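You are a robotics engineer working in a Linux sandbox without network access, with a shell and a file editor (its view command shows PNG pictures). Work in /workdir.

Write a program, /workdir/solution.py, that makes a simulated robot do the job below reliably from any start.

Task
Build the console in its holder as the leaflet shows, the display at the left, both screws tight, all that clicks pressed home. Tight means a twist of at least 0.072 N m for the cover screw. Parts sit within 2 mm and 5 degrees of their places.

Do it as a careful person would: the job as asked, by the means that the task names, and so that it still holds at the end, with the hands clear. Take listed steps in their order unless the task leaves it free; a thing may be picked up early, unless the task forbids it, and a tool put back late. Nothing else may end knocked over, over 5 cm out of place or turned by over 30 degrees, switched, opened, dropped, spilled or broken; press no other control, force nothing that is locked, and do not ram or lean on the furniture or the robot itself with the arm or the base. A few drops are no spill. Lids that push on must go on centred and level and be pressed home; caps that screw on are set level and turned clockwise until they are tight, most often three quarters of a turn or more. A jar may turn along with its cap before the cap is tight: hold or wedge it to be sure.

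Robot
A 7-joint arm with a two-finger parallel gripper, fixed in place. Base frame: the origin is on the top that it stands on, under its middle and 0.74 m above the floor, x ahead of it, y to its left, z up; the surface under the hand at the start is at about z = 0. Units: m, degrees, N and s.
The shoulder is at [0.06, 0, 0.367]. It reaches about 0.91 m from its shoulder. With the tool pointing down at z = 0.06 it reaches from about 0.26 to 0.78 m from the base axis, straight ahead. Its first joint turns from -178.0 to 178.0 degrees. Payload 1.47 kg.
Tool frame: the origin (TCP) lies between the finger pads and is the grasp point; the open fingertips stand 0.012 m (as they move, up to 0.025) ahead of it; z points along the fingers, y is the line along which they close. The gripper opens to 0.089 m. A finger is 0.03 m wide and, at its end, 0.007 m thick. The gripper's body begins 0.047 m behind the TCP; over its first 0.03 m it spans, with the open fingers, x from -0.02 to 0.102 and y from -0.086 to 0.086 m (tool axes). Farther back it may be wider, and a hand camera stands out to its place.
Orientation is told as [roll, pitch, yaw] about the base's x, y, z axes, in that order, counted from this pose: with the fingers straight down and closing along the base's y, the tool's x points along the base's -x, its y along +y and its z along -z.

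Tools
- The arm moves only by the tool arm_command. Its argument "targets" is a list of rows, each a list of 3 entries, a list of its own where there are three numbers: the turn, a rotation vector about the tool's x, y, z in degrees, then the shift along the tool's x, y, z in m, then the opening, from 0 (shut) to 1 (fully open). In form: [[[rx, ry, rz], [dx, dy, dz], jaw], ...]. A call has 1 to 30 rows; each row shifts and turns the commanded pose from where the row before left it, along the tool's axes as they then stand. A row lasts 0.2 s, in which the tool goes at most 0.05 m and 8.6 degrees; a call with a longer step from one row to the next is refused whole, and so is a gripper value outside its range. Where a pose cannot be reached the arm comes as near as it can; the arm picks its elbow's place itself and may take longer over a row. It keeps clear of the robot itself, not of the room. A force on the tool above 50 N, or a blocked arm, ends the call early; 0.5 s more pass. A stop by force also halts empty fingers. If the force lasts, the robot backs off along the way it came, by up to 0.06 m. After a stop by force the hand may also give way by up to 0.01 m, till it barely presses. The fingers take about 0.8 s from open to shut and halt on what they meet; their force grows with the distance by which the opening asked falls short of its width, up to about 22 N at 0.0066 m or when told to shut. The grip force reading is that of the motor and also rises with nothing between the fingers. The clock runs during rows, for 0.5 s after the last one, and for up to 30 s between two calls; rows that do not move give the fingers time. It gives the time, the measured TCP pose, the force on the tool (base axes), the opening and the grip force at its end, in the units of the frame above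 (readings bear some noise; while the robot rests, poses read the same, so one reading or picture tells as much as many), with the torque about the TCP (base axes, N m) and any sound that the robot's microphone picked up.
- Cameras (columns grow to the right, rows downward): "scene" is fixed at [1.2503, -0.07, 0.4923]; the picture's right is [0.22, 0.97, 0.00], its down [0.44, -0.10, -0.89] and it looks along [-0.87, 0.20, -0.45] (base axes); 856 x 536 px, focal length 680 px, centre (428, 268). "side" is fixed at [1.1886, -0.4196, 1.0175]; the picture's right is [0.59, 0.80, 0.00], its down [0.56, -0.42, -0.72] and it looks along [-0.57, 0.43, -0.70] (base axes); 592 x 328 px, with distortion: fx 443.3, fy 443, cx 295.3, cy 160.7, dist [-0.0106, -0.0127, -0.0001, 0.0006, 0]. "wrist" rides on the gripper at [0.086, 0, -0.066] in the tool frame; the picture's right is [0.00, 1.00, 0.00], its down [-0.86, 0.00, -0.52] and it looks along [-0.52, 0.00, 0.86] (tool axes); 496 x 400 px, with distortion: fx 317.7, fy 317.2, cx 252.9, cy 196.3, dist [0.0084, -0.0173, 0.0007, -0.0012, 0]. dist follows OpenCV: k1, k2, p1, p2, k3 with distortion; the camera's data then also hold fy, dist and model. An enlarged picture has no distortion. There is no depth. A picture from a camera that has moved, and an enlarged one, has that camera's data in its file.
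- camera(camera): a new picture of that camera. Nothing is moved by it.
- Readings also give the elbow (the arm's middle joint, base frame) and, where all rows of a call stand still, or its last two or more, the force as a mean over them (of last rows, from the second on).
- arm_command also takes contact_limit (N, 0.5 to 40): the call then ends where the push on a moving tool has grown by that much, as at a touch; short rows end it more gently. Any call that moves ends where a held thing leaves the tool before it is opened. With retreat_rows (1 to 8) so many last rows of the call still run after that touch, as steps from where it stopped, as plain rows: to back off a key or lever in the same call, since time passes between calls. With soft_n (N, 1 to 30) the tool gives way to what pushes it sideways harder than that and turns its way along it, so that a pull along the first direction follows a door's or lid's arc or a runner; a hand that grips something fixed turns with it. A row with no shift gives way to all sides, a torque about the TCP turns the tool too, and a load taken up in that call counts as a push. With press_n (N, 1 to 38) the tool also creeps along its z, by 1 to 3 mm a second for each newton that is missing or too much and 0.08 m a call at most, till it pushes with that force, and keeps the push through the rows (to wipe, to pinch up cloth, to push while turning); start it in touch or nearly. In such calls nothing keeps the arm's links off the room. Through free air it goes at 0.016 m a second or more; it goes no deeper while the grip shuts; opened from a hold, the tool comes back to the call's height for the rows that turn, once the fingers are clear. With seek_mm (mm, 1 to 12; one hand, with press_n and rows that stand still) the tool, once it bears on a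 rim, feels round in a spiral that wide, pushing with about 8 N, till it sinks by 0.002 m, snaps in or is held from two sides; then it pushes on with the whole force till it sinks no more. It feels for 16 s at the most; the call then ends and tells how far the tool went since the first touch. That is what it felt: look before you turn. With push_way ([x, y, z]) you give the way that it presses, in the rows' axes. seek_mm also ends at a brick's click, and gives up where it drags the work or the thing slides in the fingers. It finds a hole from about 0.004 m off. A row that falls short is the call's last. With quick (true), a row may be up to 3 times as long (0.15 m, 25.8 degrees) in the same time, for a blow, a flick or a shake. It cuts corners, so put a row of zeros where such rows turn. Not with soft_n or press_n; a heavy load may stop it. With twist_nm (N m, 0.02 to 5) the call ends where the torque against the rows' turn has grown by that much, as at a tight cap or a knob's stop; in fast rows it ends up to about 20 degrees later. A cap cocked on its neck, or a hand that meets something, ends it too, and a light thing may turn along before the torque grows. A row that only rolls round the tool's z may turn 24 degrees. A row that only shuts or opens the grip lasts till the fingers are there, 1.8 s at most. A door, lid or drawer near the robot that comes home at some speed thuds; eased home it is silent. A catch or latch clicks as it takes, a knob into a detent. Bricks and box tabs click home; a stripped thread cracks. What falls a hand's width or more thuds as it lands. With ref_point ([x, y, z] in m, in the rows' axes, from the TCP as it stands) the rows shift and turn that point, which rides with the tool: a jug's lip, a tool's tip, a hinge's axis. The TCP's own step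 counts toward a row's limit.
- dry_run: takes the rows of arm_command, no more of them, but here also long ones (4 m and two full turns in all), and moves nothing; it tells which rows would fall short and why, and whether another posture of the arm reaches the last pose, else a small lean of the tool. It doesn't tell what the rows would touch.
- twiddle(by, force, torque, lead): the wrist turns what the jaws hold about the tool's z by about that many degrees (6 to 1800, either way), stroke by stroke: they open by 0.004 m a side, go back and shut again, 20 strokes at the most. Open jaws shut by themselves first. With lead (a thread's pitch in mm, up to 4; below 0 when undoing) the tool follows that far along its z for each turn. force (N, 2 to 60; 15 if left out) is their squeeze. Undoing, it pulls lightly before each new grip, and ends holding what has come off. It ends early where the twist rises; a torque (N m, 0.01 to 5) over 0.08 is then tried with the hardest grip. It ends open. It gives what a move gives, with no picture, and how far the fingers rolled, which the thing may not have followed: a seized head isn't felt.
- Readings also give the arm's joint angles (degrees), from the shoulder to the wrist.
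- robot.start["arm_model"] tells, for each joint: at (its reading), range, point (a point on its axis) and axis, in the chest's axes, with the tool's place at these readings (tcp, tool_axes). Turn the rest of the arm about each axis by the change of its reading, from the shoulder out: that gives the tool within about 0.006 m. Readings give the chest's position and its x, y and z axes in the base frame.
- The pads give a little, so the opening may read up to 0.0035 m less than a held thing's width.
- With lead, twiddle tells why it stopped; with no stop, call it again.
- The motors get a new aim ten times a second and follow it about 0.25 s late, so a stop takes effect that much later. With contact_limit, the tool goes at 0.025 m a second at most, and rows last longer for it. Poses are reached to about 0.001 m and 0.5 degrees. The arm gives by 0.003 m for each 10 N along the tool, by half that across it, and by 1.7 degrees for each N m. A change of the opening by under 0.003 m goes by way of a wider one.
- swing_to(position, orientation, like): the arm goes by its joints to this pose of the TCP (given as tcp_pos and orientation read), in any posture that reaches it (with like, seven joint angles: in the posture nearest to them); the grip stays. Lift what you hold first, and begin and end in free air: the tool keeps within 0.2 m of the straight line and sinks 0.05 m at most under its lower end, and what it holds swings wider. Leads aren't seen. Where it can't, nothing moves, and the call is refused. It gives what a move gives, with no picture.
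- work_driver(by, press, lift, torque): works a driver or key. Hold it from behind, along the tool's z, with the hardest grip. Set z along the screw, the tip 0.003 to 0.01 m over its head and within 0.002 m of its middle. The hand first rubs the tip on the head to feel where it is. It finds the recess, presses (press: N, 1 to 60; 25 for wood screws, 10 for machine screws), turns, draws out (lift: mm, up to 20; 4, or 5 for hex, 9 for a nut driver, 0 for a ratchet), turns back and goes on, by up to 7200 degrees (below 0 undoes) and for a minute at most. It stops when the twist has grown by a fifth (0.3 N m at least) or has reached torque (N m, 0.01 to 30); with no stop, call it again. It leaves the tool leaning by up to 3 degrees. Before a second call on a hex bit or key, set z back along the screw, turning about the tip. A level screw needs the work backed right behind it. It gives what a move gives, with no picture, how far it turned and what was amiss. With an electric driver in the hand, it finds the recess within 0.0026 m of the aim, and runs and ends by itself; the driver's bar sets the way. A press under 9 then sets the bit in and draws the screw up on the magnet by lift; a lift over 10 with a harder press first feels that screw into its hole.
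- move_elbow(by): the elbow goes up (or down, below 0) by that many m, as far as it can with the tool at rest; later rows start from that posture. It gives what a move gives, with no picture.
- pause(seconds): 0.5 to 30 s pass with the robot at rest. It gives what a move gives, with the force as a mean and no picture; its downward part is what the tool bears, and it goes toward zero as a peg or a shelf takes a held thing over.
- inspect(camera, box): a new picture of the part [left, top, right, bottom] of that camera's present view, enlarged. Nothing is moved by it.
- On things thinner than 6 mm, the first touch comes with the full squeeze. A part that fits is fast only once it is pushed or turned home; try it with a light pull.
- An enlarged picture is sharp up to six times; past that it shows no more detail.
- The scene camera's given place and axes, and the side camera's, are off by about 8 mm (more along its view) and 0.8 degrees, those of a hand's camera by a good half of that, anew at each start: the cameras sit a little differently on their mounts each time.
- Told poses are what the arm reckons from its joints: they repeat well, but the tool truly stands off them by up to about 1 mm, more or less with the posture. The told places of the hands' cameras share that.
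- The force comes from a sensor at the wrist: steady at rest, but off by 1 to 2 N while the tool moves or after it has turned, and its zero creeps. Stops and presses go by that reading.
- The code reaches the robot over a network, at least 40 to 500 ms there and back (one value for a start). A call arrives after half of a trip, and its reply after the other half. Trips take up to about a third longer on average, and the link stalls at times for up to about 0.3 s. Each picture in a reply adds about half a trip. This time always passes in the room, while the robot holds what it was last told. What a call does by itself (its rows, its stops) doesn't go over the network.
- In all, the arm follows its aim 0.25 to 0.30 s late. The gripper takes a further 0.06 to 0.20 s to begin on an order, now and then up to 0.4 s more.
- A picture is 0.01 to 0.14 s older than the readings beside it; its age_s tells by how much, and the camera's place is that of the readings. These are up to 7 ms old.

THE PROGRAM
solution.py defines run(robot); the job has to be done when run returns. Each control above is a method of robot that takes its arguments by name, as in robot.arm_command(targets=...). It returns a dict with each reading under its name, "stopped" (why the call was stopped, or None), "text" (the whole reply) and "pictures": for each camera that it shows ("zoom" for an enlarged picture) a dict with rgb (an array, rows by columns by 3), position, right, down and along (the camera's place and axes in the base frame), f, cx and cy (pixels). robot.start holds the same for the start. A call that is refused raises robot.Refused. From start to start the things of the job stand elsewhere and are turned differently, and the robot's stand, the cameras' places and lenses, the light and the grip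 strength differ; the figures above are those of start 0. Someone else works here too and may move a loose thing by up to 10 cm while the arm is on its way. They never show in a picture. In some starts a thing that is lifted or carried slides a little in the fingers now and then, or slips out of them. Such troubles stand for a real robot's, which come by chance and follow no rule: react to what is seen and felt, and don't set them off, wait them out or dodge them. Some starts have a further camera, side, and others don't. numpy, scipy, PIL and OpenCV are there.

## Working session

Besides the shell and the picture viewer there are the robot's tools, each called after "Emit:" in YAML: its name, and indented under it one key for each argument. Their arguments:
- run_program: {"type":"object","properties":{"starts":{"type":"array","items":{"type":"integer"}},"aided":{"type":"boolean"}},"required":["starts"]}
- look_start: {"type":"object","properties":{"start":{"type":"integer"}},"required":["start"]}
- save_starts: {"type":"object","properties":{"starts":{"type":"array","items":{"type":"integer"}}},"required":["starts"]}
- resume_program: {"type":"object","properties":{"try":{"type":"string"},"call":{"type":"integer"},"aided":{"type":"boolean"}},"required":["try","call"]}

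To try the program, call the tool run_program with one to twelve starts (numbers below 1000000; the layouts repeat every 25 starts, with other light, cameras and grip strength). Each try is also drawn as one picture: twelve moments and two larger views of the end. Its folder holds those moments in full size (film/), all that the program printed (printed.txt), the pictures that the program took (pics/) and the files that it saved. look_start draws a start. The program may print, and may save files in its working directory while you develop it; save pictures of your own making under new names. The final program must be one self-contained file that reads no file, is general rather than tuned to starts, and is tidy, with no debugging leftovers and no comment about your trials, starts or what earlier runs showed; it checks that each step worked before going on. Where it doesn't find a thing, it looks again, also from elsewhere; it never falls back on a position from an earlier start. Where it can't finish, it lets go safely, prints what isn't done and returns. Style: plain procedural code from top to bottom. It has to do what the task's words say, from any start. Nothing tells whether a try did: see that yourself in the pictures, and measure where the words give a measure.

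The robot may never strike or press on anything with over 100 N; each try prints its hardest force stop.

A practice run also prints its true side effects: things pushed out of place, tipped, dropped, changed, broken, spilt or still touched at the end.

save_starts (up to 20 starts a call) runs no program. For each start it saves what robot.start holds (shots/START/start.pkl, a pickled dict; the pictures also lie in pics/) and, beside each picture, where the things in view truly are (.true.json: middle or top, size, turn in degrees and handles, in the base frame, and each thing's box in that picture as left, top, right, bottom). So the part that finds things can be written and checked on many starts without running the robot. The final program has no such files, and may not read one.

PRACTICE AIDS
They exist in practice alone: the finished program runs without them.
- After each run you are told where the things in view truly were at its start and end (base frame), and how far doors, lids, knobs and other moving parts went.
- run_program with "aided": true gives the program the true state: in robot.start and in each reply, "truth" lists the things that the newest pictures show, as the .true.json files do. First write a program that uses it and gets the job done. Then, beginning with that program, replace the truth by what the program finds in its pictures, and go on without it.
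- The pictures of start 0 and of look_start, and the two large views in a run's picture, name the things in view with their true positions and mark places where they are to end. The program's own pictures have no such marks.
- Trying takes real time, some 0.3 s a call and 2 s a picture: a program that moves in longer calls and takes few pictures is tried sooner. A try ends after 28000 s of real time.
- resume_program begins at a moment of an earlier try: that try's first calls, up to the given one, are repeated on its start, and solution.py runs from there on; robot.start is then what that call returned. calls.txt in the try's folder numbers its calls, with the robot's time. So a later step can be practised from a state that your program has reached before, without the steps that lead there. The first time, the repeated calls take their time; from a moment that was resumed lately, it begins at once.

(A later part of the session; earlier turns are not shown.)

```bash
cd /workdir; wc -l src/*.py; cat src/a_head.py src/b_shape.py src/c_parts.py
```

```text
   62 src/a_head.py
   57 src/b_shape.py
  155 src/c_parts.py
  207 src/d_fit.py
  219 src/e_arm.py
  140 src/f_route.py
  281 src/g_find.py
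  217 src/h_grip.py
  143 src/i_build.py
  194 src/j_screw.py
   43 src/k_run.py
 1718 total
"""Builds the console in its holder, step by step as the leaflet shows.

Lengths are in millimetres and angles in degrees. A pose is a 4 x 4 matrix. A part's own
frame has its origin in the middle of its foot, with x along the console, toward its right.
"""
import cv2
import numpy as np
from scipy.spatial.transform import Rotation


# ---------------------------------------------------------------- poses

def shift(x=0.0, y=0.0, z=0.0):
    pose = np.eye(4)
    pose[:3, 3] = x, y, z
    return pose


def turn(x=0.0, y=0.0, z=0.0):
    pose = np.eye(4)
    pose[:3, :3] = cv2.Rodrigues(np.radians([float(x), float(y), float(z)]))[0]
    return pose


def upright(x, y, z=0.0, yaw=0.0):
    return shift(x, y, z) @ turn(z=yaw)


def inverse(pose):
    back = np.eye(4)
    back[:3, :3] = pose[:3, :3].T
    back[:3, 3] = -pose[:3, :3].T @ pose[:3, 3]
    return back


def apply(pose, points):
    return np.asarray(points, float) @ pose[:3, :3].T + pose[:3, 3]


def from_six(six):
    return shift(*six[:3]) @ turn(*six[3:])


def to_six(pose):
    return np.r_[pose[:3, 3], Rotation.from_matrix(pose[:3, :3]).as_rotvec(degrees=True)]


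def yaw_of(pose):
    return np.degrees(np.arctan2(pose[1, 0], pose[0, 0]))


def tilt_of(pose):
    return np.degrees(np.arccos(np.clip(pose[2, 2], -1, 1)))


def wrap(angle, period=360.0):
    return (angle + period / 2) % period - period / 2


def length(vector):
    return np.linalg.norm(vector, axis=-1)


# ---------------------------------------------------------------- shapes
# A shape is a list of items: edges that show in a picture ("edge"), round posts whose
# flanks show ("post"), and convex solids that hide what is behind them ("solid").

def line(a, b, gap=1.5):
    a, b = np.array(a, float), np.array(b, float)
    count = max(2, int(round(length(b - a) / gap)))
    points = a + np.outer((np.arange(count) + 0.5) / count, b - a)
    return [("edge", points, np.tile((b - a) / length(b - a), (count, 1)))]


def rectangle(x, y, z, long, wide, gap=1.5):
    corners = [(x + i * long / 2, y + j * wide / 2, z) for i, j in ((-1, -1), (1, -1), (1, 1), (-1, 1))]
    return sum((line(corners[i - 1], corners[i], gap) for i in range(4)), [])


def circle(x, y, z, radius, count=32):
    angle = (np.arange(count) + 0.5) * 2 * np.pi / count
    cos, sin = np.cos(angle), np.sin(angle)
    return [("edge", np.c_[x + radius * cos, y + radius * sin, z + 0 * cos], np.c_[-sin, cos, 0 * cos])]


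def solid_box(x, y, low, high, long, wide):
    limits = [x + long / 2, y + wide / 2, high, long / 2 - x, wide / 2 - y, -low]
    return [("solid", np.r_[np.eye(3), -np.eye(3)], np.array(limits, float))]


def solid_round(x, y, low, high, radius):
    angle = np.arange(20) * np.pi / 10
    normals = np.r_[np.c_[np.cos(angle), np.sin(angle), 0 * angle], [[0, 0, 1], [0, 0, -1]]]
    return [("solid", normals, np.r_[normals[:20] @ [x, y, 0] + 0.987 * radius, high, -low])]


def block(x, y, low, high, long, wide, gap=1.5):
    items = rectangle(x, y, low, long, wide, gap) + rectangle(x, y, high, long, wide, gap)
    for i, j in ((-1, -1), (1, -1), (1, 1), (-1, 1)):
        items += line((x + i * long / 2, y + j * wide / 2, low), (x + i * long / 2, y + j * wide / 2, high), gap)
    return items + solid_box(x, y, low, high, long, wide)


def post(x, y, low, high, radius, count=8):
    heights = low + (high - low) * (np.arange(count) + 0.5) / count
    rings = np.array([(x, y, z, radius) for z in heights], float)
    return [("post", rings, np.array([0.0, 0.0, 1.0]))] + solid_round(x, y, low, high, radius)


def placed(shape, pose):
    """The same shape, taken to a pose."""
    items = []
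    for kind, first, second in shape:
        if kind == "solid":
            items.append((kind, first @ pose[:3, :3].T, second + first @ pose[:3, :3].T @ pose[:3, 3]))
        else:
            items.append((kind, np.c_[apply(pose, first[:, :3]), first[:, 3:]], second @ pose[:3, :3].T))
    return items

# ---------------------------------------------------------------- the parts and the hand

def frame_walls(low, high, long, wide, thick):
    items = []
    for side in (-1, 1):
        items += solid_box(side * (long - thick) / 2, 0, low, high, thick, wide)
        items += solid_box(0, side * (wide - thick) / 2, low, high, long, thick)
    return items


def holder_shape():
    items = rectangle(0, 0, 0, 270.9, 52.9) + rectangle(0, 0, 3.7, 270.9, 52.9) + rectangle(0, 0, 5.8, 274.9, 56.9)
    items += rectangle(0, 0, 0, 280.9, 62.9) + rectangle(0, 0, 5.8, 280.9, 62.9)
    return items + frame_walls(0, 3.7, 280.9, 62.9, 5) + frame_walls(0, 5.8, 280.9, 62.9, 3)


def shell_shape():
    items = rectangle(0, 0, 0, 270, 52) + rectangle(0, 0, 11.7, 270, 52) + rectangle(0, 0, 13.2, 264, 46)
    items += solid_box(0, 0, 0, 3, 270, 52) + frame_walls(0, 11.7, 270, 52, 3) + frame_walls(0, 13.2, 267, 49, 1.5)
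    for x in (-124, 124):
        items += block(x, 0, 3, 25.5, 12, 24, 1) + circle(x, 0, 25.5, 3.1, 20)
    for x in (-108, -28, -11, 82):
        items += rectangle(x, 0, 6, 7.8, 38, 1) + post(x, 13, 6, 11, 2) + circle(x, 13, 13, 1.1, 12)
    return items + circle(102, 0, 8, 8.6, 48) + circle(102, 0, 8, 7.35, 48)


def board_shape(long, *holes):
    items = rectangle(0, 0, 1.6, long, 40) + rectangle(0, 0, 0, long, 40) + solid_box(0, 0, 0, 1.6, long, 40)
    return items + sum((circle(x, 13, 1.6, 2.55, 20) for x in holes), [])


def key_board_shape():
    items = board_shape(104, -47, 46) + block(32, 0, 1.6, 13, 13.9, 13.9) + post(32, 0, 13, 31.7, 3, 12)
    for x in (-36, -15, 6):
        items += block(x, 0, 1.6, 7.9, 11.8, 11.8) + post(x, 0, 7.9, 12.5, 2.55, 5) + circle(x, 0, 7.9, 2.55, 16)
    return items + circle(32, 0, 33.2, 1.8, 12)


def cover_shape():
    items = block(0, 0, 0, 20, 276.6, 58.6) + rectangle(-68, 0, 20, 66, 27.8) + circle(68, 0, 20, 4.5, 24)
    for x in (0, 21, 42):
        items += circle(x, 0, 20, 7.85)
    items += circle(-124, 0, 20, 3.1, 24) + circle(124, 0, 20, 3.1, 24) + solid_round(101, 0, 20, 25, 11.95)
    return items + circle(101, 0, 20, 11.95, 48) + circle(101, 0, 25, 11.95, 48) + circle(101, 0, 25, 10.25, 48)


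def turned_shape(radius, shoulder, *rings):
    """A round part: a cylinder up to its shoulder, and further rings as (radius, height)."""
    items = post(0, 0, 0, shoulder, radius, 12) + circle(0, 0, 0, radius, 40) + circle(0, 0, shoulder, radius, 40)
    return items + sum((circle(0, 0, z, r, int(8 + 3 * r)) + solid_round(0, 0, 0, z, r) for r, z in rings), [])


def screw_shape():
    items = post(0, 0, 0.5, 13.3, 2.5, 12) + circle(0, 0, 0.5, 2.5, 20) + post(0, 0, 13.3, 16.5, 4.5, 3)
    return items + sum((circle(0, 0, z, r) for r, z in ((4.5, 13.3), (4.5, 16.5), (3.64, 17.5), (2.86, 17.5))), [])


def window_shape():
    return block(0, 0, 3.2, 9.9, 71.4, 33.6) + rectangle(0, 0, 0, 64.4, 26.6)


def leaflet_shape():
    """The leaflet's edges and ruling; its frame lies in the middle of its foot."""
    items = rectangle(0, 151, 0, 420, 302, 6)
    for y in (9, 94, 179, 264):
        items += line((-200, y, 0), (200, y, 0), 14)
    for x, low in ((-100, 9), (0, 94), (100, 94)):
        items += line((x, low, 0), (x, 264, 0), 14)
    return placed(items, shift(z=2) @ turn(x=60))


def driver_shape():
    """The screwdriver, standing on its tip."""
    items = post(0, 0, 5, 16, 3, 10) + post(0, 0, 16, 103.3, 3, 24) + circle(0, 0, 16, 3, 16)
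    for low, high, radius in ((109, 114, 13.2), (120, 127, 12.3), (148, 164, 15.9), (164, 196, 16.1)):
        items += post(0, 0, low, high, radius, (high - low) * 2 // 3)
    items += solid_round(0, 0, 104, 205, 11) + circle(0, 0, 103.3, 3, 12)
    return items + circle(0, 0, 127.9, 12.3, 48) + circle(0, 0, 189.5, 16.1, 48)


def tip_reach(opening):
    """How far the fingertips stand ahead of the TCP; the fingers swing on arcs."""
    return np.sqrt(55 ** 2 - (opening / 2 - 9) ** 2) - 29.2


def finger_solids(opening):
    tip, items = tip_reach(opening), []
    for side in (-1, 1):
        items += solid_box(0, side * (opening / 2 + 3.5), tip - 45, tip, 33, 7.6)
        items += solid_box(0, side * (opening / 2 + 10), tip - 45, tip - 10, 19, 7)
        items += solid_box(0, side * (opening / 2 + 26), -60, tip - 37, 46, 48)
    return items


def open_fingers_shape():
    items = []
    for side in (-1, 1):
        items += line((16, side * 51.19, 8), (16, side * 51.19, 0), 0.7)
        items += line((15.3, side * 47.2, 11.75), (15.3, side * 50.4, 11.75), 0.3)
        items += line((11, side * 44.45, 12.5), (-11, side * 44.45, 12.5), 1)
        items += line((-14.93, side * 44.45, 7), (-14.93, side * 44.45, -15), 1)
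        items += line((9, side * 57.39, -1), (9, side * 57.39, -18), 1)
    return items


POLE = solid_round(-110, 160, 100, 1200, 45)
STAND = (solid_box(-16, 43, 68, 100, 308, 346) + solid_round(0, 0, 0, 68, 113) + solid_round(60, 0, 100, 112, 64)
         + solid_round(60, 0, 100, 300, 50) + solid_round(60, 0, 280, 460, 95) + POLE)
HOLDER = holder_shape()
HOLDER_FLOOR = 8.0
HOLDER_BULK = solid_box(0, 0, -HOLDER_FLOOR, 2, 308, 83) + solid_box(0, 0, 0, 6, 281, 63)
LEAFLET = leaflet_shape()
LEAFLET_BULK = placed(solid_box(0, 151, -40, 2, 420, 306), turn(x=60)) + solid_box(0, 97, 0, 6, 420, 194) + solid_box(
    0, 165, 0, 200, 420, 60)
WALL = [("solid", np.array([[0.0, -1.0, 0.0]]), np.array([-195.0]))]
DRIVER_TIP = shift(101, 0, 3.4) @ turn(y=-85.8)


def part(shape, size, colour, period, seat, *grips):
    """size: the box round it. period: the turn after which it is the same again (0: it is round).

    seat: its place in the shell. A grip: its place along x, the turn of the hand (None: any), its width,
    and the height of the fingertips. The first grip is the one to fit it with; the others serve to move it.
    """
    return dict(shape=shape, size=size, colour=colour, period=period, seat=seat, grips=grips)


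def button(colour, x):
    shape = turned_shape(7, 17.6, (6.2, 19.8), (4, 20.7))
    return part(shape, (14, 14, 21), colour, 0, (x, 0, 15), (0, None, 14, 8))


PARTS = {
    "cover": part(cover_shape(), (277, 59, 25), "grey", 360, (0, 0, 9), *[(x, 0, 58.6, 6) for x in (0, -35, 35, -70, 70)]),
    "shell": part(shell_shape(), (270, 52, 26), "grey", 360, (0, 0, 0), (0, 0, 52, 7),
                  *[(x, 0, 52, 2) for x in (0, -35, 35, -70, 70)]),
    "driver": part(placed(driver_shape(), DRIVER_TIP), (214, 33, 32), "handle", 360, None,
                   (-52, 0, 32, 8), (22, 0, 6, 2), (40, 0, 6, 2)),
    "screw block": part(block(0, 0, 0, 14, 60, 24), (60, 24, 14), "blue", 180, None),
    "display board": part(board_shape(90, -40, 40) + block(0, 0, 1.6, 16.6, 59.8, 23.8), (90, 40, 17), "green", 360,
                          (-68, 0, 6), (0, 0, 24, 8), (0, 90, 60, 6)),
    "key board": part(key_board_shape(), (104, 40, 33), "green", 360, (36, 0, 6), (-4.5, 0, 12, 3), (32, None, 6, 17)),
    "safety tag": part(turned_shape(9, 7.4) + block(0, 0, 7.4, 23, 18.2, 5.8), (19, 19, 23), "red", 180,
                       (101, 0, 29.5), (0, 0, 6, 10), (0, 90, 18, 10), (0, None, 18, 1.5)),
    "red button": button("red", 42),
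    "yellow button": button("yellow", 21),
    "green button": button("green", 0),
    "knob": part(turned_shape(11.7, 14.8, (11.2, 15.6)), (24, 24, 16), "grey", 0, (68, 0, 29.5), (0, None, 23.5, 6)),
    "beeper": part(turned_shape(6.5, 15.1, (1.2, 15.8)), (13, 13, 16), "dark", 0, (102, 0, 3), (0, None, 13, 9)),
    "left screw": part(screw_shape(), (9, 9, 18), "busy", 0, (-124, 0, 19.8), (0, None, 9, 13)),
    "right screw": part(screw_shape(), (9, 9, 18), "busy", 0, (124, 0, 19.8), (0, None, 9, 13)),
    "window": part(window_shape(), (72, 34, 10), "hazy", 180, (-68, 0, 25.5), (0, 0, 34, 4.2), (0, 90, 71.5, 3)),
}
```

```bash
cd /workdir; cat src/d_fit.py src/e_arm.py
```

```text
# ---------------------------------------------------------------- fitting shapes to pictures

def make_view(picture):
    """A picture without distortion, with its camera's pose as it was told."""
    rgb, f, fy = picture["rgb"], picture["f"], picture.get("fy", picture["f"])
    centre = np.array([picture["cx"], picture["cy"]]) - 0.5
    if np.any(picture.get("dist", 0)):
        lens = np.array([[f, 0, centre[0]], [0, fy, centre[1]], [0, 0, 1]])
        maps = cv2.initUndistortRectifyMap(lens, np.array(picture["dist"], float), None, lens,
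                                           rgb.shape[1::-1], cv2.CV_32FC1)
        rgb = cv2.remap(rgb, *maps, cv2.INTER_CUBIC, borderMode=cv2.BORDER_REPLICATE)
    pose = shift(*1000 * np.array(picture["position"]))
    pose[:3, :3] = Rotation.from_matrix(np.c_[picture["right"], picture["down"], picture["along"]]).as_matrix()
    return {"rgb": rgb, "light": rgb.astype(np.float32), "f": np.array([f, fy]),
            "centre": centre, "told": pose, "pose": pose, "hiders": []}


def pixels(view, points):
    local = (np.asarray(points, float) - view["pose"][:3, 3]) @ view["pose"][:3, :3]
    return view["centre"] + view["f"] * local[..., :2] / np.maximum(local[..., 2:], 1.0)


def on_level(view, uv, height):
    """Where the rays through these pixels meet a level plane."""
    flat = (np.asarray(uv, float) - view["centre"]) / view["f"]
    rays = np.concatenate([flat, np.ones_like(flat[..., :1])], -1) @ view["pose"][:3, :3].T
    eye = view["pose"][:3, 3]
    return eye + rays * (height - eye[2]) / np.minimum(rays[..., 2:], -1e-3)


def inside(view, uv, margin=2):
    rows, columns = view["rgb"].shape[:2]
    return np.all((uv > margin) & (uv < np.array([columns, rows]) - 1 - margin), -1)


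def sample(image, uv):
    uv = np.asarray(uv, np.float32)
    grid = uv.reshape(len(uv), -1, 2)
    values = cv2.remap(image, grid[..., 0], grid[..., 1], cv2.INTER_LINEAR, borderMode=cv2.BORDER_REPLICATE)
    return values.reshape(uv.shape[:-1] + image.shape[2:])


def hidden(points, eye, things):
    """Which points lie behind a solid of these (shape, pose) pairs, seen from the eye."""
    covered = np.zeros(len(points), bool)
    for shape, pose in things:
        back = inverse(pose)
        local = apply(back, points)
        rays = apply(back, eye) - local
        for kind, normals, limits in shape:
            if kind == "solid":
                rate = normals @ rays.T + 1e-9
                cut = (limits[:, None] - 0.12 - normals @ local.T) / rate
                covered |= np.where(rate < 0, cut, 0).max(0, initial=0) < np.where(rate > 0, cut, 1).min(0, initial=1)
    return covered


def outline(shape, pose, view, others=()):
    """Points on the edges that the view can show, and the edges' directions, in the shape's frame."""
    eye = apply(inverse(pose), view["pose"][:3, 3])
    points, ways = [], []
    for kind, first, second in shape:
        if kind == "edge":
            points.append(first)
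            ways.append(second)
        elif kind == "post":
            across = np.cross(second, eye - first[0, :3])
            cos = first[:, 3:] / max(length(across), 1e-6)
            for side in (-1, 1) if cos.max() < 0.66 else ():
                points.append(first[:, :3] + cos * (cos * np.cross(across, second) + side * np.sqrt(1 - cos ** 2) * across))
                ways.append(np.tile(second, (len(first), 1)))
    points, ways = np.concatenate(points), np.concatenate(ways)
    keep = inside(view, pixels(view, apply(pose, points)), 4)
    keep &= np.abs(np.sum(ways * (eye - points), 1)) < 0.985 * length(eye - points)
    points, ways = points[keep], ways[keep]
    keep = ~hidden(apply(pose, points), view["pose"][:3, 3], [(shape, pose), *view["hiders"], *others])
    return points[keep], ways[keep]


def drawn(view, pose, points, ways):
    """The pixels of edge points, and the edges' normals in the picture."""
    uv = pixels(view, apply(pose, points))
    along = pixels(view, apply(pose, points + 0.1 * ways)) - uv
    return uv, along[:, ::-1] * [1, -1] / (length(along)[:, None] + 1e-12)


def nearest_edges(view, uv, normals, reach):
    """How far along each normal the likeliest edge lies (pixels), and how clear it is (0 to 1)."""
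    steps = np.arange(-np.ceil(reach) - 2, np.ceil(reach) + 2.1, 0.5)
    sideways = (normals[:, ::-1] * [1, -1])[:, None, None] * np.array([-2.0, -1.0, 0.0, 1.0, 2.0])[:, None]
    profile = sample(view["light"], uv[:, None, None] + normals[:, None, None] * steps[:, None, None] + sideways).mean(2)
    slope = length(profile[:, 4:] + profile[:, 3:-1] - profile[:, 1:-3] - profile[:, :-4]) / 3
    before, middle, after, steps = slope[:, :-2], slope[:, 1:-1], slope[:, 2:], steps[3:-3]
    contrast = middle / (profile[:, 3:-3].mean(2) + 40)
    clear = contrast ** 2 / (contrast ** 2 + 0.025 ** 2)
    merit = (middle >= before) * (middle > after) * clear * contrast ** 0.3 * np.exp(-(steps / reach) ** 2)
    best = np.arange(len(uv)), merit.argmax(1)
    bend = np.minimum(before[best] - 2 * middle[best] + after[best], -1e-9)
    found = merit[best] > 0
    return (steps[best[1]] + 0.25 * (before[best] - after[best]) / bend) * found, clear[best] * found


def gap_rates(view, pose, points, normals, frame):
    """How far the points move along their normals as the shape shifts along, and turns about, the frame's axes."""
    local = apply(inverse(frame) @ pose, points)
    uv = pixels(view, apply(frame, local))
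    moved = [pixels(view, apply(frame @ from_six(0.01 * unit), local)) for unit in np.eye(6)]
    return np.sum((moved - uv) * normals, -1).T / 0.01


def scale_at(view, point):
    """Pixels to the millimetre at a point."""
    return view["f"][0] / max(1.0, (point - view["pose"][:3, 3]) @ view["pose"][:3, 2])


def edge_gaps(view, pose, points, ways, reach):
    """For edge points: their normals in the picture, the gaps to the nearest edges, weights, and which are met."""
    uv, normals = drawn(view, pose, points, ways)
    scale = scale_at(view, apply(pose, points.mean(0)))
    width = max(1.6, 0.16 * scale, reach * scale)
    gaps, clear = nearest_edges(view, uv, normals, width)
    weights = clear * np.maximum(0, 1 - (gaps / (1.1 * width)) ** 2) ** 2 / (0.8 + 0.06 * scale) ** 2
    return normals, gaps, weights, (np.abs(gaps) < max(0.9, 0.14 * scale)) * np.minimum(1, 1.6 * clear)


def refine(shape, pose, views, spread, frame=None, reach=0.8, others=(), expected=None):
    """Draws a shape onto the nearest edges of the views.

    spread tells how far it may be from the expected pose along and about the frame's axes.
    Returns the pose and the share of its outline that lies on edges.
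    """
    frame = pose if frame is None else frame
    stiffness = 1 / np.maximum(np.array(spread, float), 1e-4) ** 2
    expected = pose if expected is None else expected
    share, seen = 0.0, []
    for index, narrowing in enumerate((1, 1, 0.7, 0.5, 0.35, 0.25, 0.2, 0.2)):
        if index in (0, 3):
            seen = [(view, *outline(shape, pose, view, others)) for view in views]
            seen = [entry for entry in seen if len(entry[1]) >= 8]
            if not seen:
                return pose, 0.0
        matrix = np.diag(stiffness)
        pull = -stiffness * to_six(inverse(frame) @ pose @ inverse(expected) @ frame)
        hits = []
        for view, points, ways in seen:
            normals, gaps, weights, met = edge_gaps(view, pose, points, ways, reach * narrowing)
            rates = gap_rates(view, pose, points, normals, frame)
            matrix += rates.T @ (rates * weights[:, None])
            pull += rates.T @ (gaps * weights)
            hits.append(met)
        pose = frame @ from_six(np.linalg.solve(matrix, pull)) @ inverse(frame) @ pose
        share = np.concatenate(hits).mean()
    return from_six(to_six(pose)), share


def edge_maps(view, shrink):
    """How clear an edge is at each pixel of the shrunk picture, for each of twelve directions."""
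    if ("maps", shrink) not in view:
        tone = np.log(view["light"] + 40)
        tone = cv2.resize(tone, None, fx=1 / shrink, fy=1 / shrink, interpolation=cv2.INTER_AREA)
        tone = cv2.GaussianBlur(tone, (0, 0), 0.6)
        tone -= 0.8 * cv2.GaussianBlur(tone, (0, 0), 3.0)
        du, dv = cv2.Sobel(tone, -1, 1, 0, scale=0.125), cv2.Sobel(tone, -1, 0, 1, scale=0.125)
        uu, uv, vv = (du * du).sum(2), (du * dv).sum(2), (dv * dv).sum(2)
        floor = 0.02 ** 2 + 0.5 * cv2.GaussianBlur(uu + vv, (0, 0), 2.0)
        maps = []
        for angle in np.arange(12) * np.pi / 12:
            cos, sin = float(np.cos(angle)), float(np.sin(angle))
            power = uu * cos * cos + 2 * uv * cos * sin + vv * sin * sin
            clear = cv2.GaussianBlur(power / (power + floor) * (power / (uu + vv + 1e-9)) ** 4, (0, 0), 0.7)
            maps.append(np.pad(clear, 1))
        view["maps", shrink] = np.array(maps)
    return view["maps", shrink]


def search(shape, poses, view, spans, frame=None, others=(), grain=0.5):
    """Tries each pose at every shift within the spans along the frame's axes; gives the best and its merit."""
    axes = np.eye(4) if frame is None else frame
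    best, outlined = (poses[0], 0.0), None
    for pose in poses:
        if outlined is None or np.abs(pose - outlined)[:3, :3].max() > 0.15:
            outlined, (points, ways) = pose, outline(shape, pose, view, others)
            thinned = np.linspace(0, len(points) - 1, min(len(points), 200)).astype(int)
            points, ways = points[thinned], ways[thinned]
        if len(points) < 8:
            continue
        scale = scale_at(view, apply(pose, points.mean(0)))
        shrink = int(np.clip(round(grain * scale), 1, 12))
        maps, step = edge_maps(view, shrink), shrink / scale
        grid = np.meshgrid(*[np.arange(-int(span / step), int(span / step) + 1) * step for span in spans])
        shifts = np.stack(grid, -1).reshape(-1, 3)
        normals = drawn(view, pose, points, ways)[1]
        index = np.round(np.arctan2(normals[:, 1:], normals[:, :1]) * 12 / np.pi).astype(np.int32) % 12
        local = apply(inverse(view["pose"]) @ pose, points).T.astype(np.float32)[:, :, None]
        moves = (view["pose"][:3, :3].T @ axes[:3, :3] @ shifts.T).astype(np.float32)
        nearness = 1 / (local[2] + moves[2])
        for axis, limit in ((1, maps.shape[1]), (0, maps.shape[2])):
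            place = (local[axis] + moves[axis]) * nearness * float(view["f"][axis] / shrink)
            place += float((view["centre"][axis] + 0.5) / shrink + 1)
            index = index * limit + place.clip(0, limit - 1).astype(np.int32)
        merit = maps.take(index).sum(0) / (len(points) + 10)
        if merit.max() > best[1]:
            best = shift(*axes[:3, :3] @ shifts[merit.argmax()]) @ pose, float(merit.max())
    return best


# ---------------------------------------------------------------- the arm and its camera
# "rig" is a dict with all that the program knows: the robot, its commanded pose ("aim"), its
# measured pose ("tool"), the camera's mount, and where the things lie.

DOWN = turn(y=180)
WIDE_OPEN = 88.9
SHOULDER = np.array([60.0, 0.0, 367.0])
JOINT_STIFFNESS = 1000 * np.array([1500, 1500, 1000, 1000, 1000, 800, 800])
JOINT_ROOM = np.array([25, 8, 25, 5, 25, 10, 25])
WRIST_GIVE = 0.3


def note(rig, reply):
    tool = shift(*1000 * np.array(reply["tcp_pos"]))
    tool[:3, :3] = Rotation.from_euler("xyz", reply["orientation"], degrees=True).as_matrix()
    rig.update(reply=reply, tool=tool @ DOWN, width=1000 * reply["width"])
    return reply


def between(start, goals, step=45.0, angle=8.0):
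    """The poses, a row apart, on straight lines through the goals."""
    poses = []
    for goal in goals:
        way = to_six(inverse(start) @ goal)
        count = int(max(length(way[:3]) / step, length(way[3:]) / angle)) + 1
        poses += [start @ from_six(way * (index + 1) / count) for index in range(count)]
        start = goal
    return poses


def rows_through(start, poses, opening):
    ways = [to_six(inverse(first) @ second) for first, second in zip([start] + poses, poses)]
    return [[way[3:].tolist(), (way[:3] / 1000).tolist(), float(np.clip(opening / WIDE_OPEN, 0, 1))] for way in ways]


def move(rig, goals, step=45.0, settle=2, **options):
    """Moves through the goals; gives the reason if the robot stopped on the way."""
    poses = between(rig["aim"], goals, step) + [goals[-1]] * settle
    for first in range(0, len(poses), 30):
        batch = poses[first:first + 30]
        reply = note(rig, rig["robot"].arm_command(targets=rows_through(rig["aim"], batch, rig["opening"]), **options))
        rig["aim"] = rig["tool"] if reply["stopped"] else batch[-1]
        if reply["stopped"]:
            return reply["stopped"]
    return None


def set_fingers(rig, opening):
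    rig["opening"] = opening
    move(rig, [rig["aim"]], settle=1)


def swing(rig, goal, like=None):
    """Goes to a pose by the joints, which also ties the commanded pose to it anew."""
    orientation = Rotation.from_matrix((goal @ DOWN)[:3, :3]).as_euler("xyz", degrees=True)
    like = rig["reply"]["joint angles"] if like is None else like
    reply = note(rig, rig["robot"].swing_to(position=(goal[:3, 3] / 1000).tolist(), orientation=orientation.tolist(),
                                            like=[float(angle) for angle in like]))
    rig["aim"] = rig["tool"] if reply["stopped"] else goal
    return reply["stopped"]


def arm_at(rig, angles):
    """A point on each joint's axis, the axes, and the tool's pose, at these joint angles."""
    model, link, points, axes = rig["model"], shift(z=SHOULDER[2]), [], []
    for point, axis, angle in zip(1000 * np.array(model["point"]), np.array(model["axis"]), angles - np.array(model["at"])):
        points.append(apply(link, point))
        axes.append(link[:3, :3] @ axis)
        step = turn(*axis * angle)
        step[:3, 3] = point - step[:3, :3] @ point
        link = link @ step
    tool = shift(*1000 * np.array(model["tcp"]))
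    tool[:3, :3] = np.transpose(model["tool_axes"])
    return np.array(points), np.array(axes), link @ tool


def posture(rig, goal, seed):
    """Joint angles near the seed that put the tool at the goal with the elbow up, or None."""
    angles, (low, high) = np.array(seed, float), np.transpose(rig["model"]["range"])
    for index in range(22):
        points, axes, tool = arm_at(rig, angles)
        error = np.r_[(goal - tool)[:3, 3] / 300, cv2.Rodrigues(goal[:3, :3] @ tool[:3, :3].T)[0][:, 0]]
        rates = np.c_[np.cross(axes, tool[:3, 3] - points) / 300, axes].T
        wish = (np.clip(angles, low + JOINT_ROOM, high - JOINT_ROOM) - angles - angles * [0, 0, 0.6, 0, 0.1, 0, 0]) * (index < 16)
        change = wish + rates.T @ np.linalg.solve(rates @ rates.T + 1e-4 * np.eye(6), np.degrees(error) - rates @ wish)
        angles += change * min(1, 30 / np.abs(change).max(initial=1e-9))
    return angles if length(error) < 0.003 and np.all((angles > low + 4) & (angles < high - 4)) else None


def postures(rig, goal):
    """The different postures that put the tool at the goal, the easiest first."""
    wrist = apply(goal, (0, 0, -247)) - SHOULDER
    bearing, found = np.degrees(np.arctan2(wrist[1], wrist[0])), []
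    for forearm, bend in ((0, 30), (70, 40), (-70, 40), (50, -40), (-50, -40)):
        seed = np.array([bearing, length(wrist[:2]) / 10 - 10, 0, 190 - length(wrist[:2]) / 7, forearm, bend, 0])
        seed[6] = yaw_of(inverse(arm_at(rig, seed)[2]) @ goal)
        angles = posture(rig, goal, seed)
        if angles is not None and all(np.abs(angles - other).max() > 20 for other in found):
            found.append(angles)
        if found and abs(goal[2, 2]) > 0.99:
            break
    return sorted(found, key=strain)


def strain(angles):
    return (angles[2] / 60) ** 2 + (angles[4] / 120) ** 2 + (angles[6] / 150) ** 4


def give(rig):
    """How far the arm yields to each newton that pushes the tool upward: a shift and a turn, in base axes."""
    points, axes, tool = arm_at(rig, rig["reply"]["joint angles"])
    levers = np.cross(axes, tool[:3, 3] - points)
    return levers[:, 2] / JOINT_STIFFNESS @ np.c_[levers, np.degrees(axes)] + [0, 0, WRIST_GIVE, 0, 0, 0]


def bearing_down(rig, pose, load):
    """The pose to ask for so that the yielding arm stands at this one while it pushes down with the load."""
    lead = -give(rig) * (load - np.array([2, 2, 0, 2, 2, 2]))
    return shift(*pose[:3, 3]) @ from_six(lead) @ shift(*-pose[:3, 3]) @ pose


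def force(rig):
    return np.array(rig["reply"].get("mean force") or rig["reply"]["force"])


def heard(rig, sound):
    return any(line.startswith("heard") and sound in line for line in rig["reply"]["text"].splitlines())


def touch(rig, goal, limit=3.0):
    """Goes on to the goal slowly, along the fingers, and stops where the tool meets something."""
    stopped = move(rig, [goal], step=3.0, settle=0, contact_limit=limit)
    rig["aim"] = goal @ shift(z=(inverse(goal) @ rig["aim"])[2, 3])
    return stopped


def push(rig, goal, wanted):
    """Goes down toward the goal till the tool meets something, and pushes on till it bears the wanted force.

    The arm yields outward as well as upward, so each step leans against that. The load is taken off
    again at the end. Gives the height that was reached, and whether something snapped in.
    """
    tare, spot, snapped, asked = force(rig), goal.copy(), False, 0.0
    for _ in range(24):
        if asked == 0:
            touch(rig, shift(z=goal[2, 3] - spot[2, 3]) @ spot)
        load, spot[2, 3] = force(rig) - tare, rig["tool"][2, 3]
        snapped = snapped or heard(rig, "snap")
        if load[2] > wanted - 1 or spot[2, 3] < goal[2, 3] + 0.6 or length(spot[:2, 3] - goal[:2, 3]) > 2.5:
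            break
        spot[:2, 3] += 0.25 * load[:2]
        asked = min(asked, load[2] + 2) + min(4, wanted - load[2])
        if move(rig, [bearing_down(rig, spot, asked)], settle=1):
            break
        snapped = snapped or heard(rig, "snap")
        asked *= force(rig)[2] - tare[2] > 0.8
    spot[2, 3] = rig["tool"][2, 3]
    move(rig, [spot], step=4.0, settle=1)
    return spot[2, 3], snapped


def corners(size, pose, margin=0.0):
    long, wide, high = np.array(size) / [2, 2, 1] + margin
    return apply(pose, [(x, y, z) for x in (-long, long) for y in (-wide, wide) for z in (-margin, high)])


def look(rig, points=None):
    """A view from the hand camera, enlarged round the points if some are given."""
    camera = dict(rig["wrist"], pose=rig["tool"] @ rig["mount"])
    if points is None:
        picture = rig["robot"].camera(camera="wrist")["pictures"]["wrist"]
    else:
        limit = np.array(camera["rgb"].shape[1::-1])
        uv = np.clip(pixels(camera, points), 0, limit)
        half = limit * np.clip(((uv.max(0) - uv.min(0)) / limit).max(), 1 / 5, 1) / 2
        middle = np.clip((uv.max(0) + uv.min(0)) / 2, half, limit - half)
        box = [int(round(value)) for value in (*(middle - half), *(middle + half))]
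        picture = rig["robot"].inspect(camera="wrist", box=box)["pictures"]["zoom"]
    return dict(make_view(picture), pose=camera["pose"], tool=rig["tool"],
                hiders=[(finger_solids(rig["width"]), rig["tool"]), (STAND[:1], np.eye(4))])


def calibrate_mount(rig):
    """Finds how the hand camera sits on the hand, from the outline of the open fingers."""
    shape, tool = open_fingers_shape(), rig["tool"]
    views = [dict(look(rig, corners((44, 22, 28), tool @ shift(0, y, -10))), hiders=[]) for y in (-51, 51)]
    camera, best = views[0]["pose"], (tool, 0.0)
    for view in views:
        for depth in range(-27, 28, 3):
            pose = search(shape, [shift(*camera[:3, 2] * depth) @ tool], view, (16, 16, 0), camera)[0]
            for reach in (1.5, 0.8):
                pose, share = refine(shape, pose, views, (9, 9, 9, 0.7, 0.7, 0.7), camera, reach, expected=tool)
            best = max(best, (pose, share), key=lambda fit: fit[1])
    if best[1] > 0.75:
        rig["mount"] = inverse(best[0]) @ camera
    return views if best[1] > 0.75 else []


def polish_mount(rig, finger_views, holder_views, holder):
    """Fits the camera's mount and the holder's pose together; gives that pose and how well it fits."""
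    fingers, hits = open_fingers_shape(), [0.0]
    for reach in (1.5, 1.5, 1.0, 1.0, 0.7, 0.5, 0.4, 0.3):
        matrix, pull, hits = np.diag([1.0] * 9 + [1e8, 1e8, 1.0]), np.zeros(12), []
        for index, view in enumerate(holder_views + 3 * finger_views):
            of_holder = index < len(holder_views)
            shape, pose = (HOLDER, holder) if of_holder else (fingers, view["tool"])
            view["pose"] = view["tool"] @ rig["mount"]
            points, ways = outline(shape, pose, view)
            normals, gaps, weights, met = edge_gaps(view, pose, points, ways, reach)
            rates = np.c_[-gap_rates(view, pose, points, normals, view["pose"]),
                          gap_rates(view, pose, points, normals, holder) * of_holder]
            matrix += rates.T @ (rates * weights[:, None])
            pull += rates.T @ (gaps * weights)
            hits.append(met.mean())
        change = np.linalg.solve(matrix, pull)
        rig["mount"], holder = rig["mount"] @ from_six(change[:6]), holder @ from_six(change[6:])
    return holder, min(hits)
```

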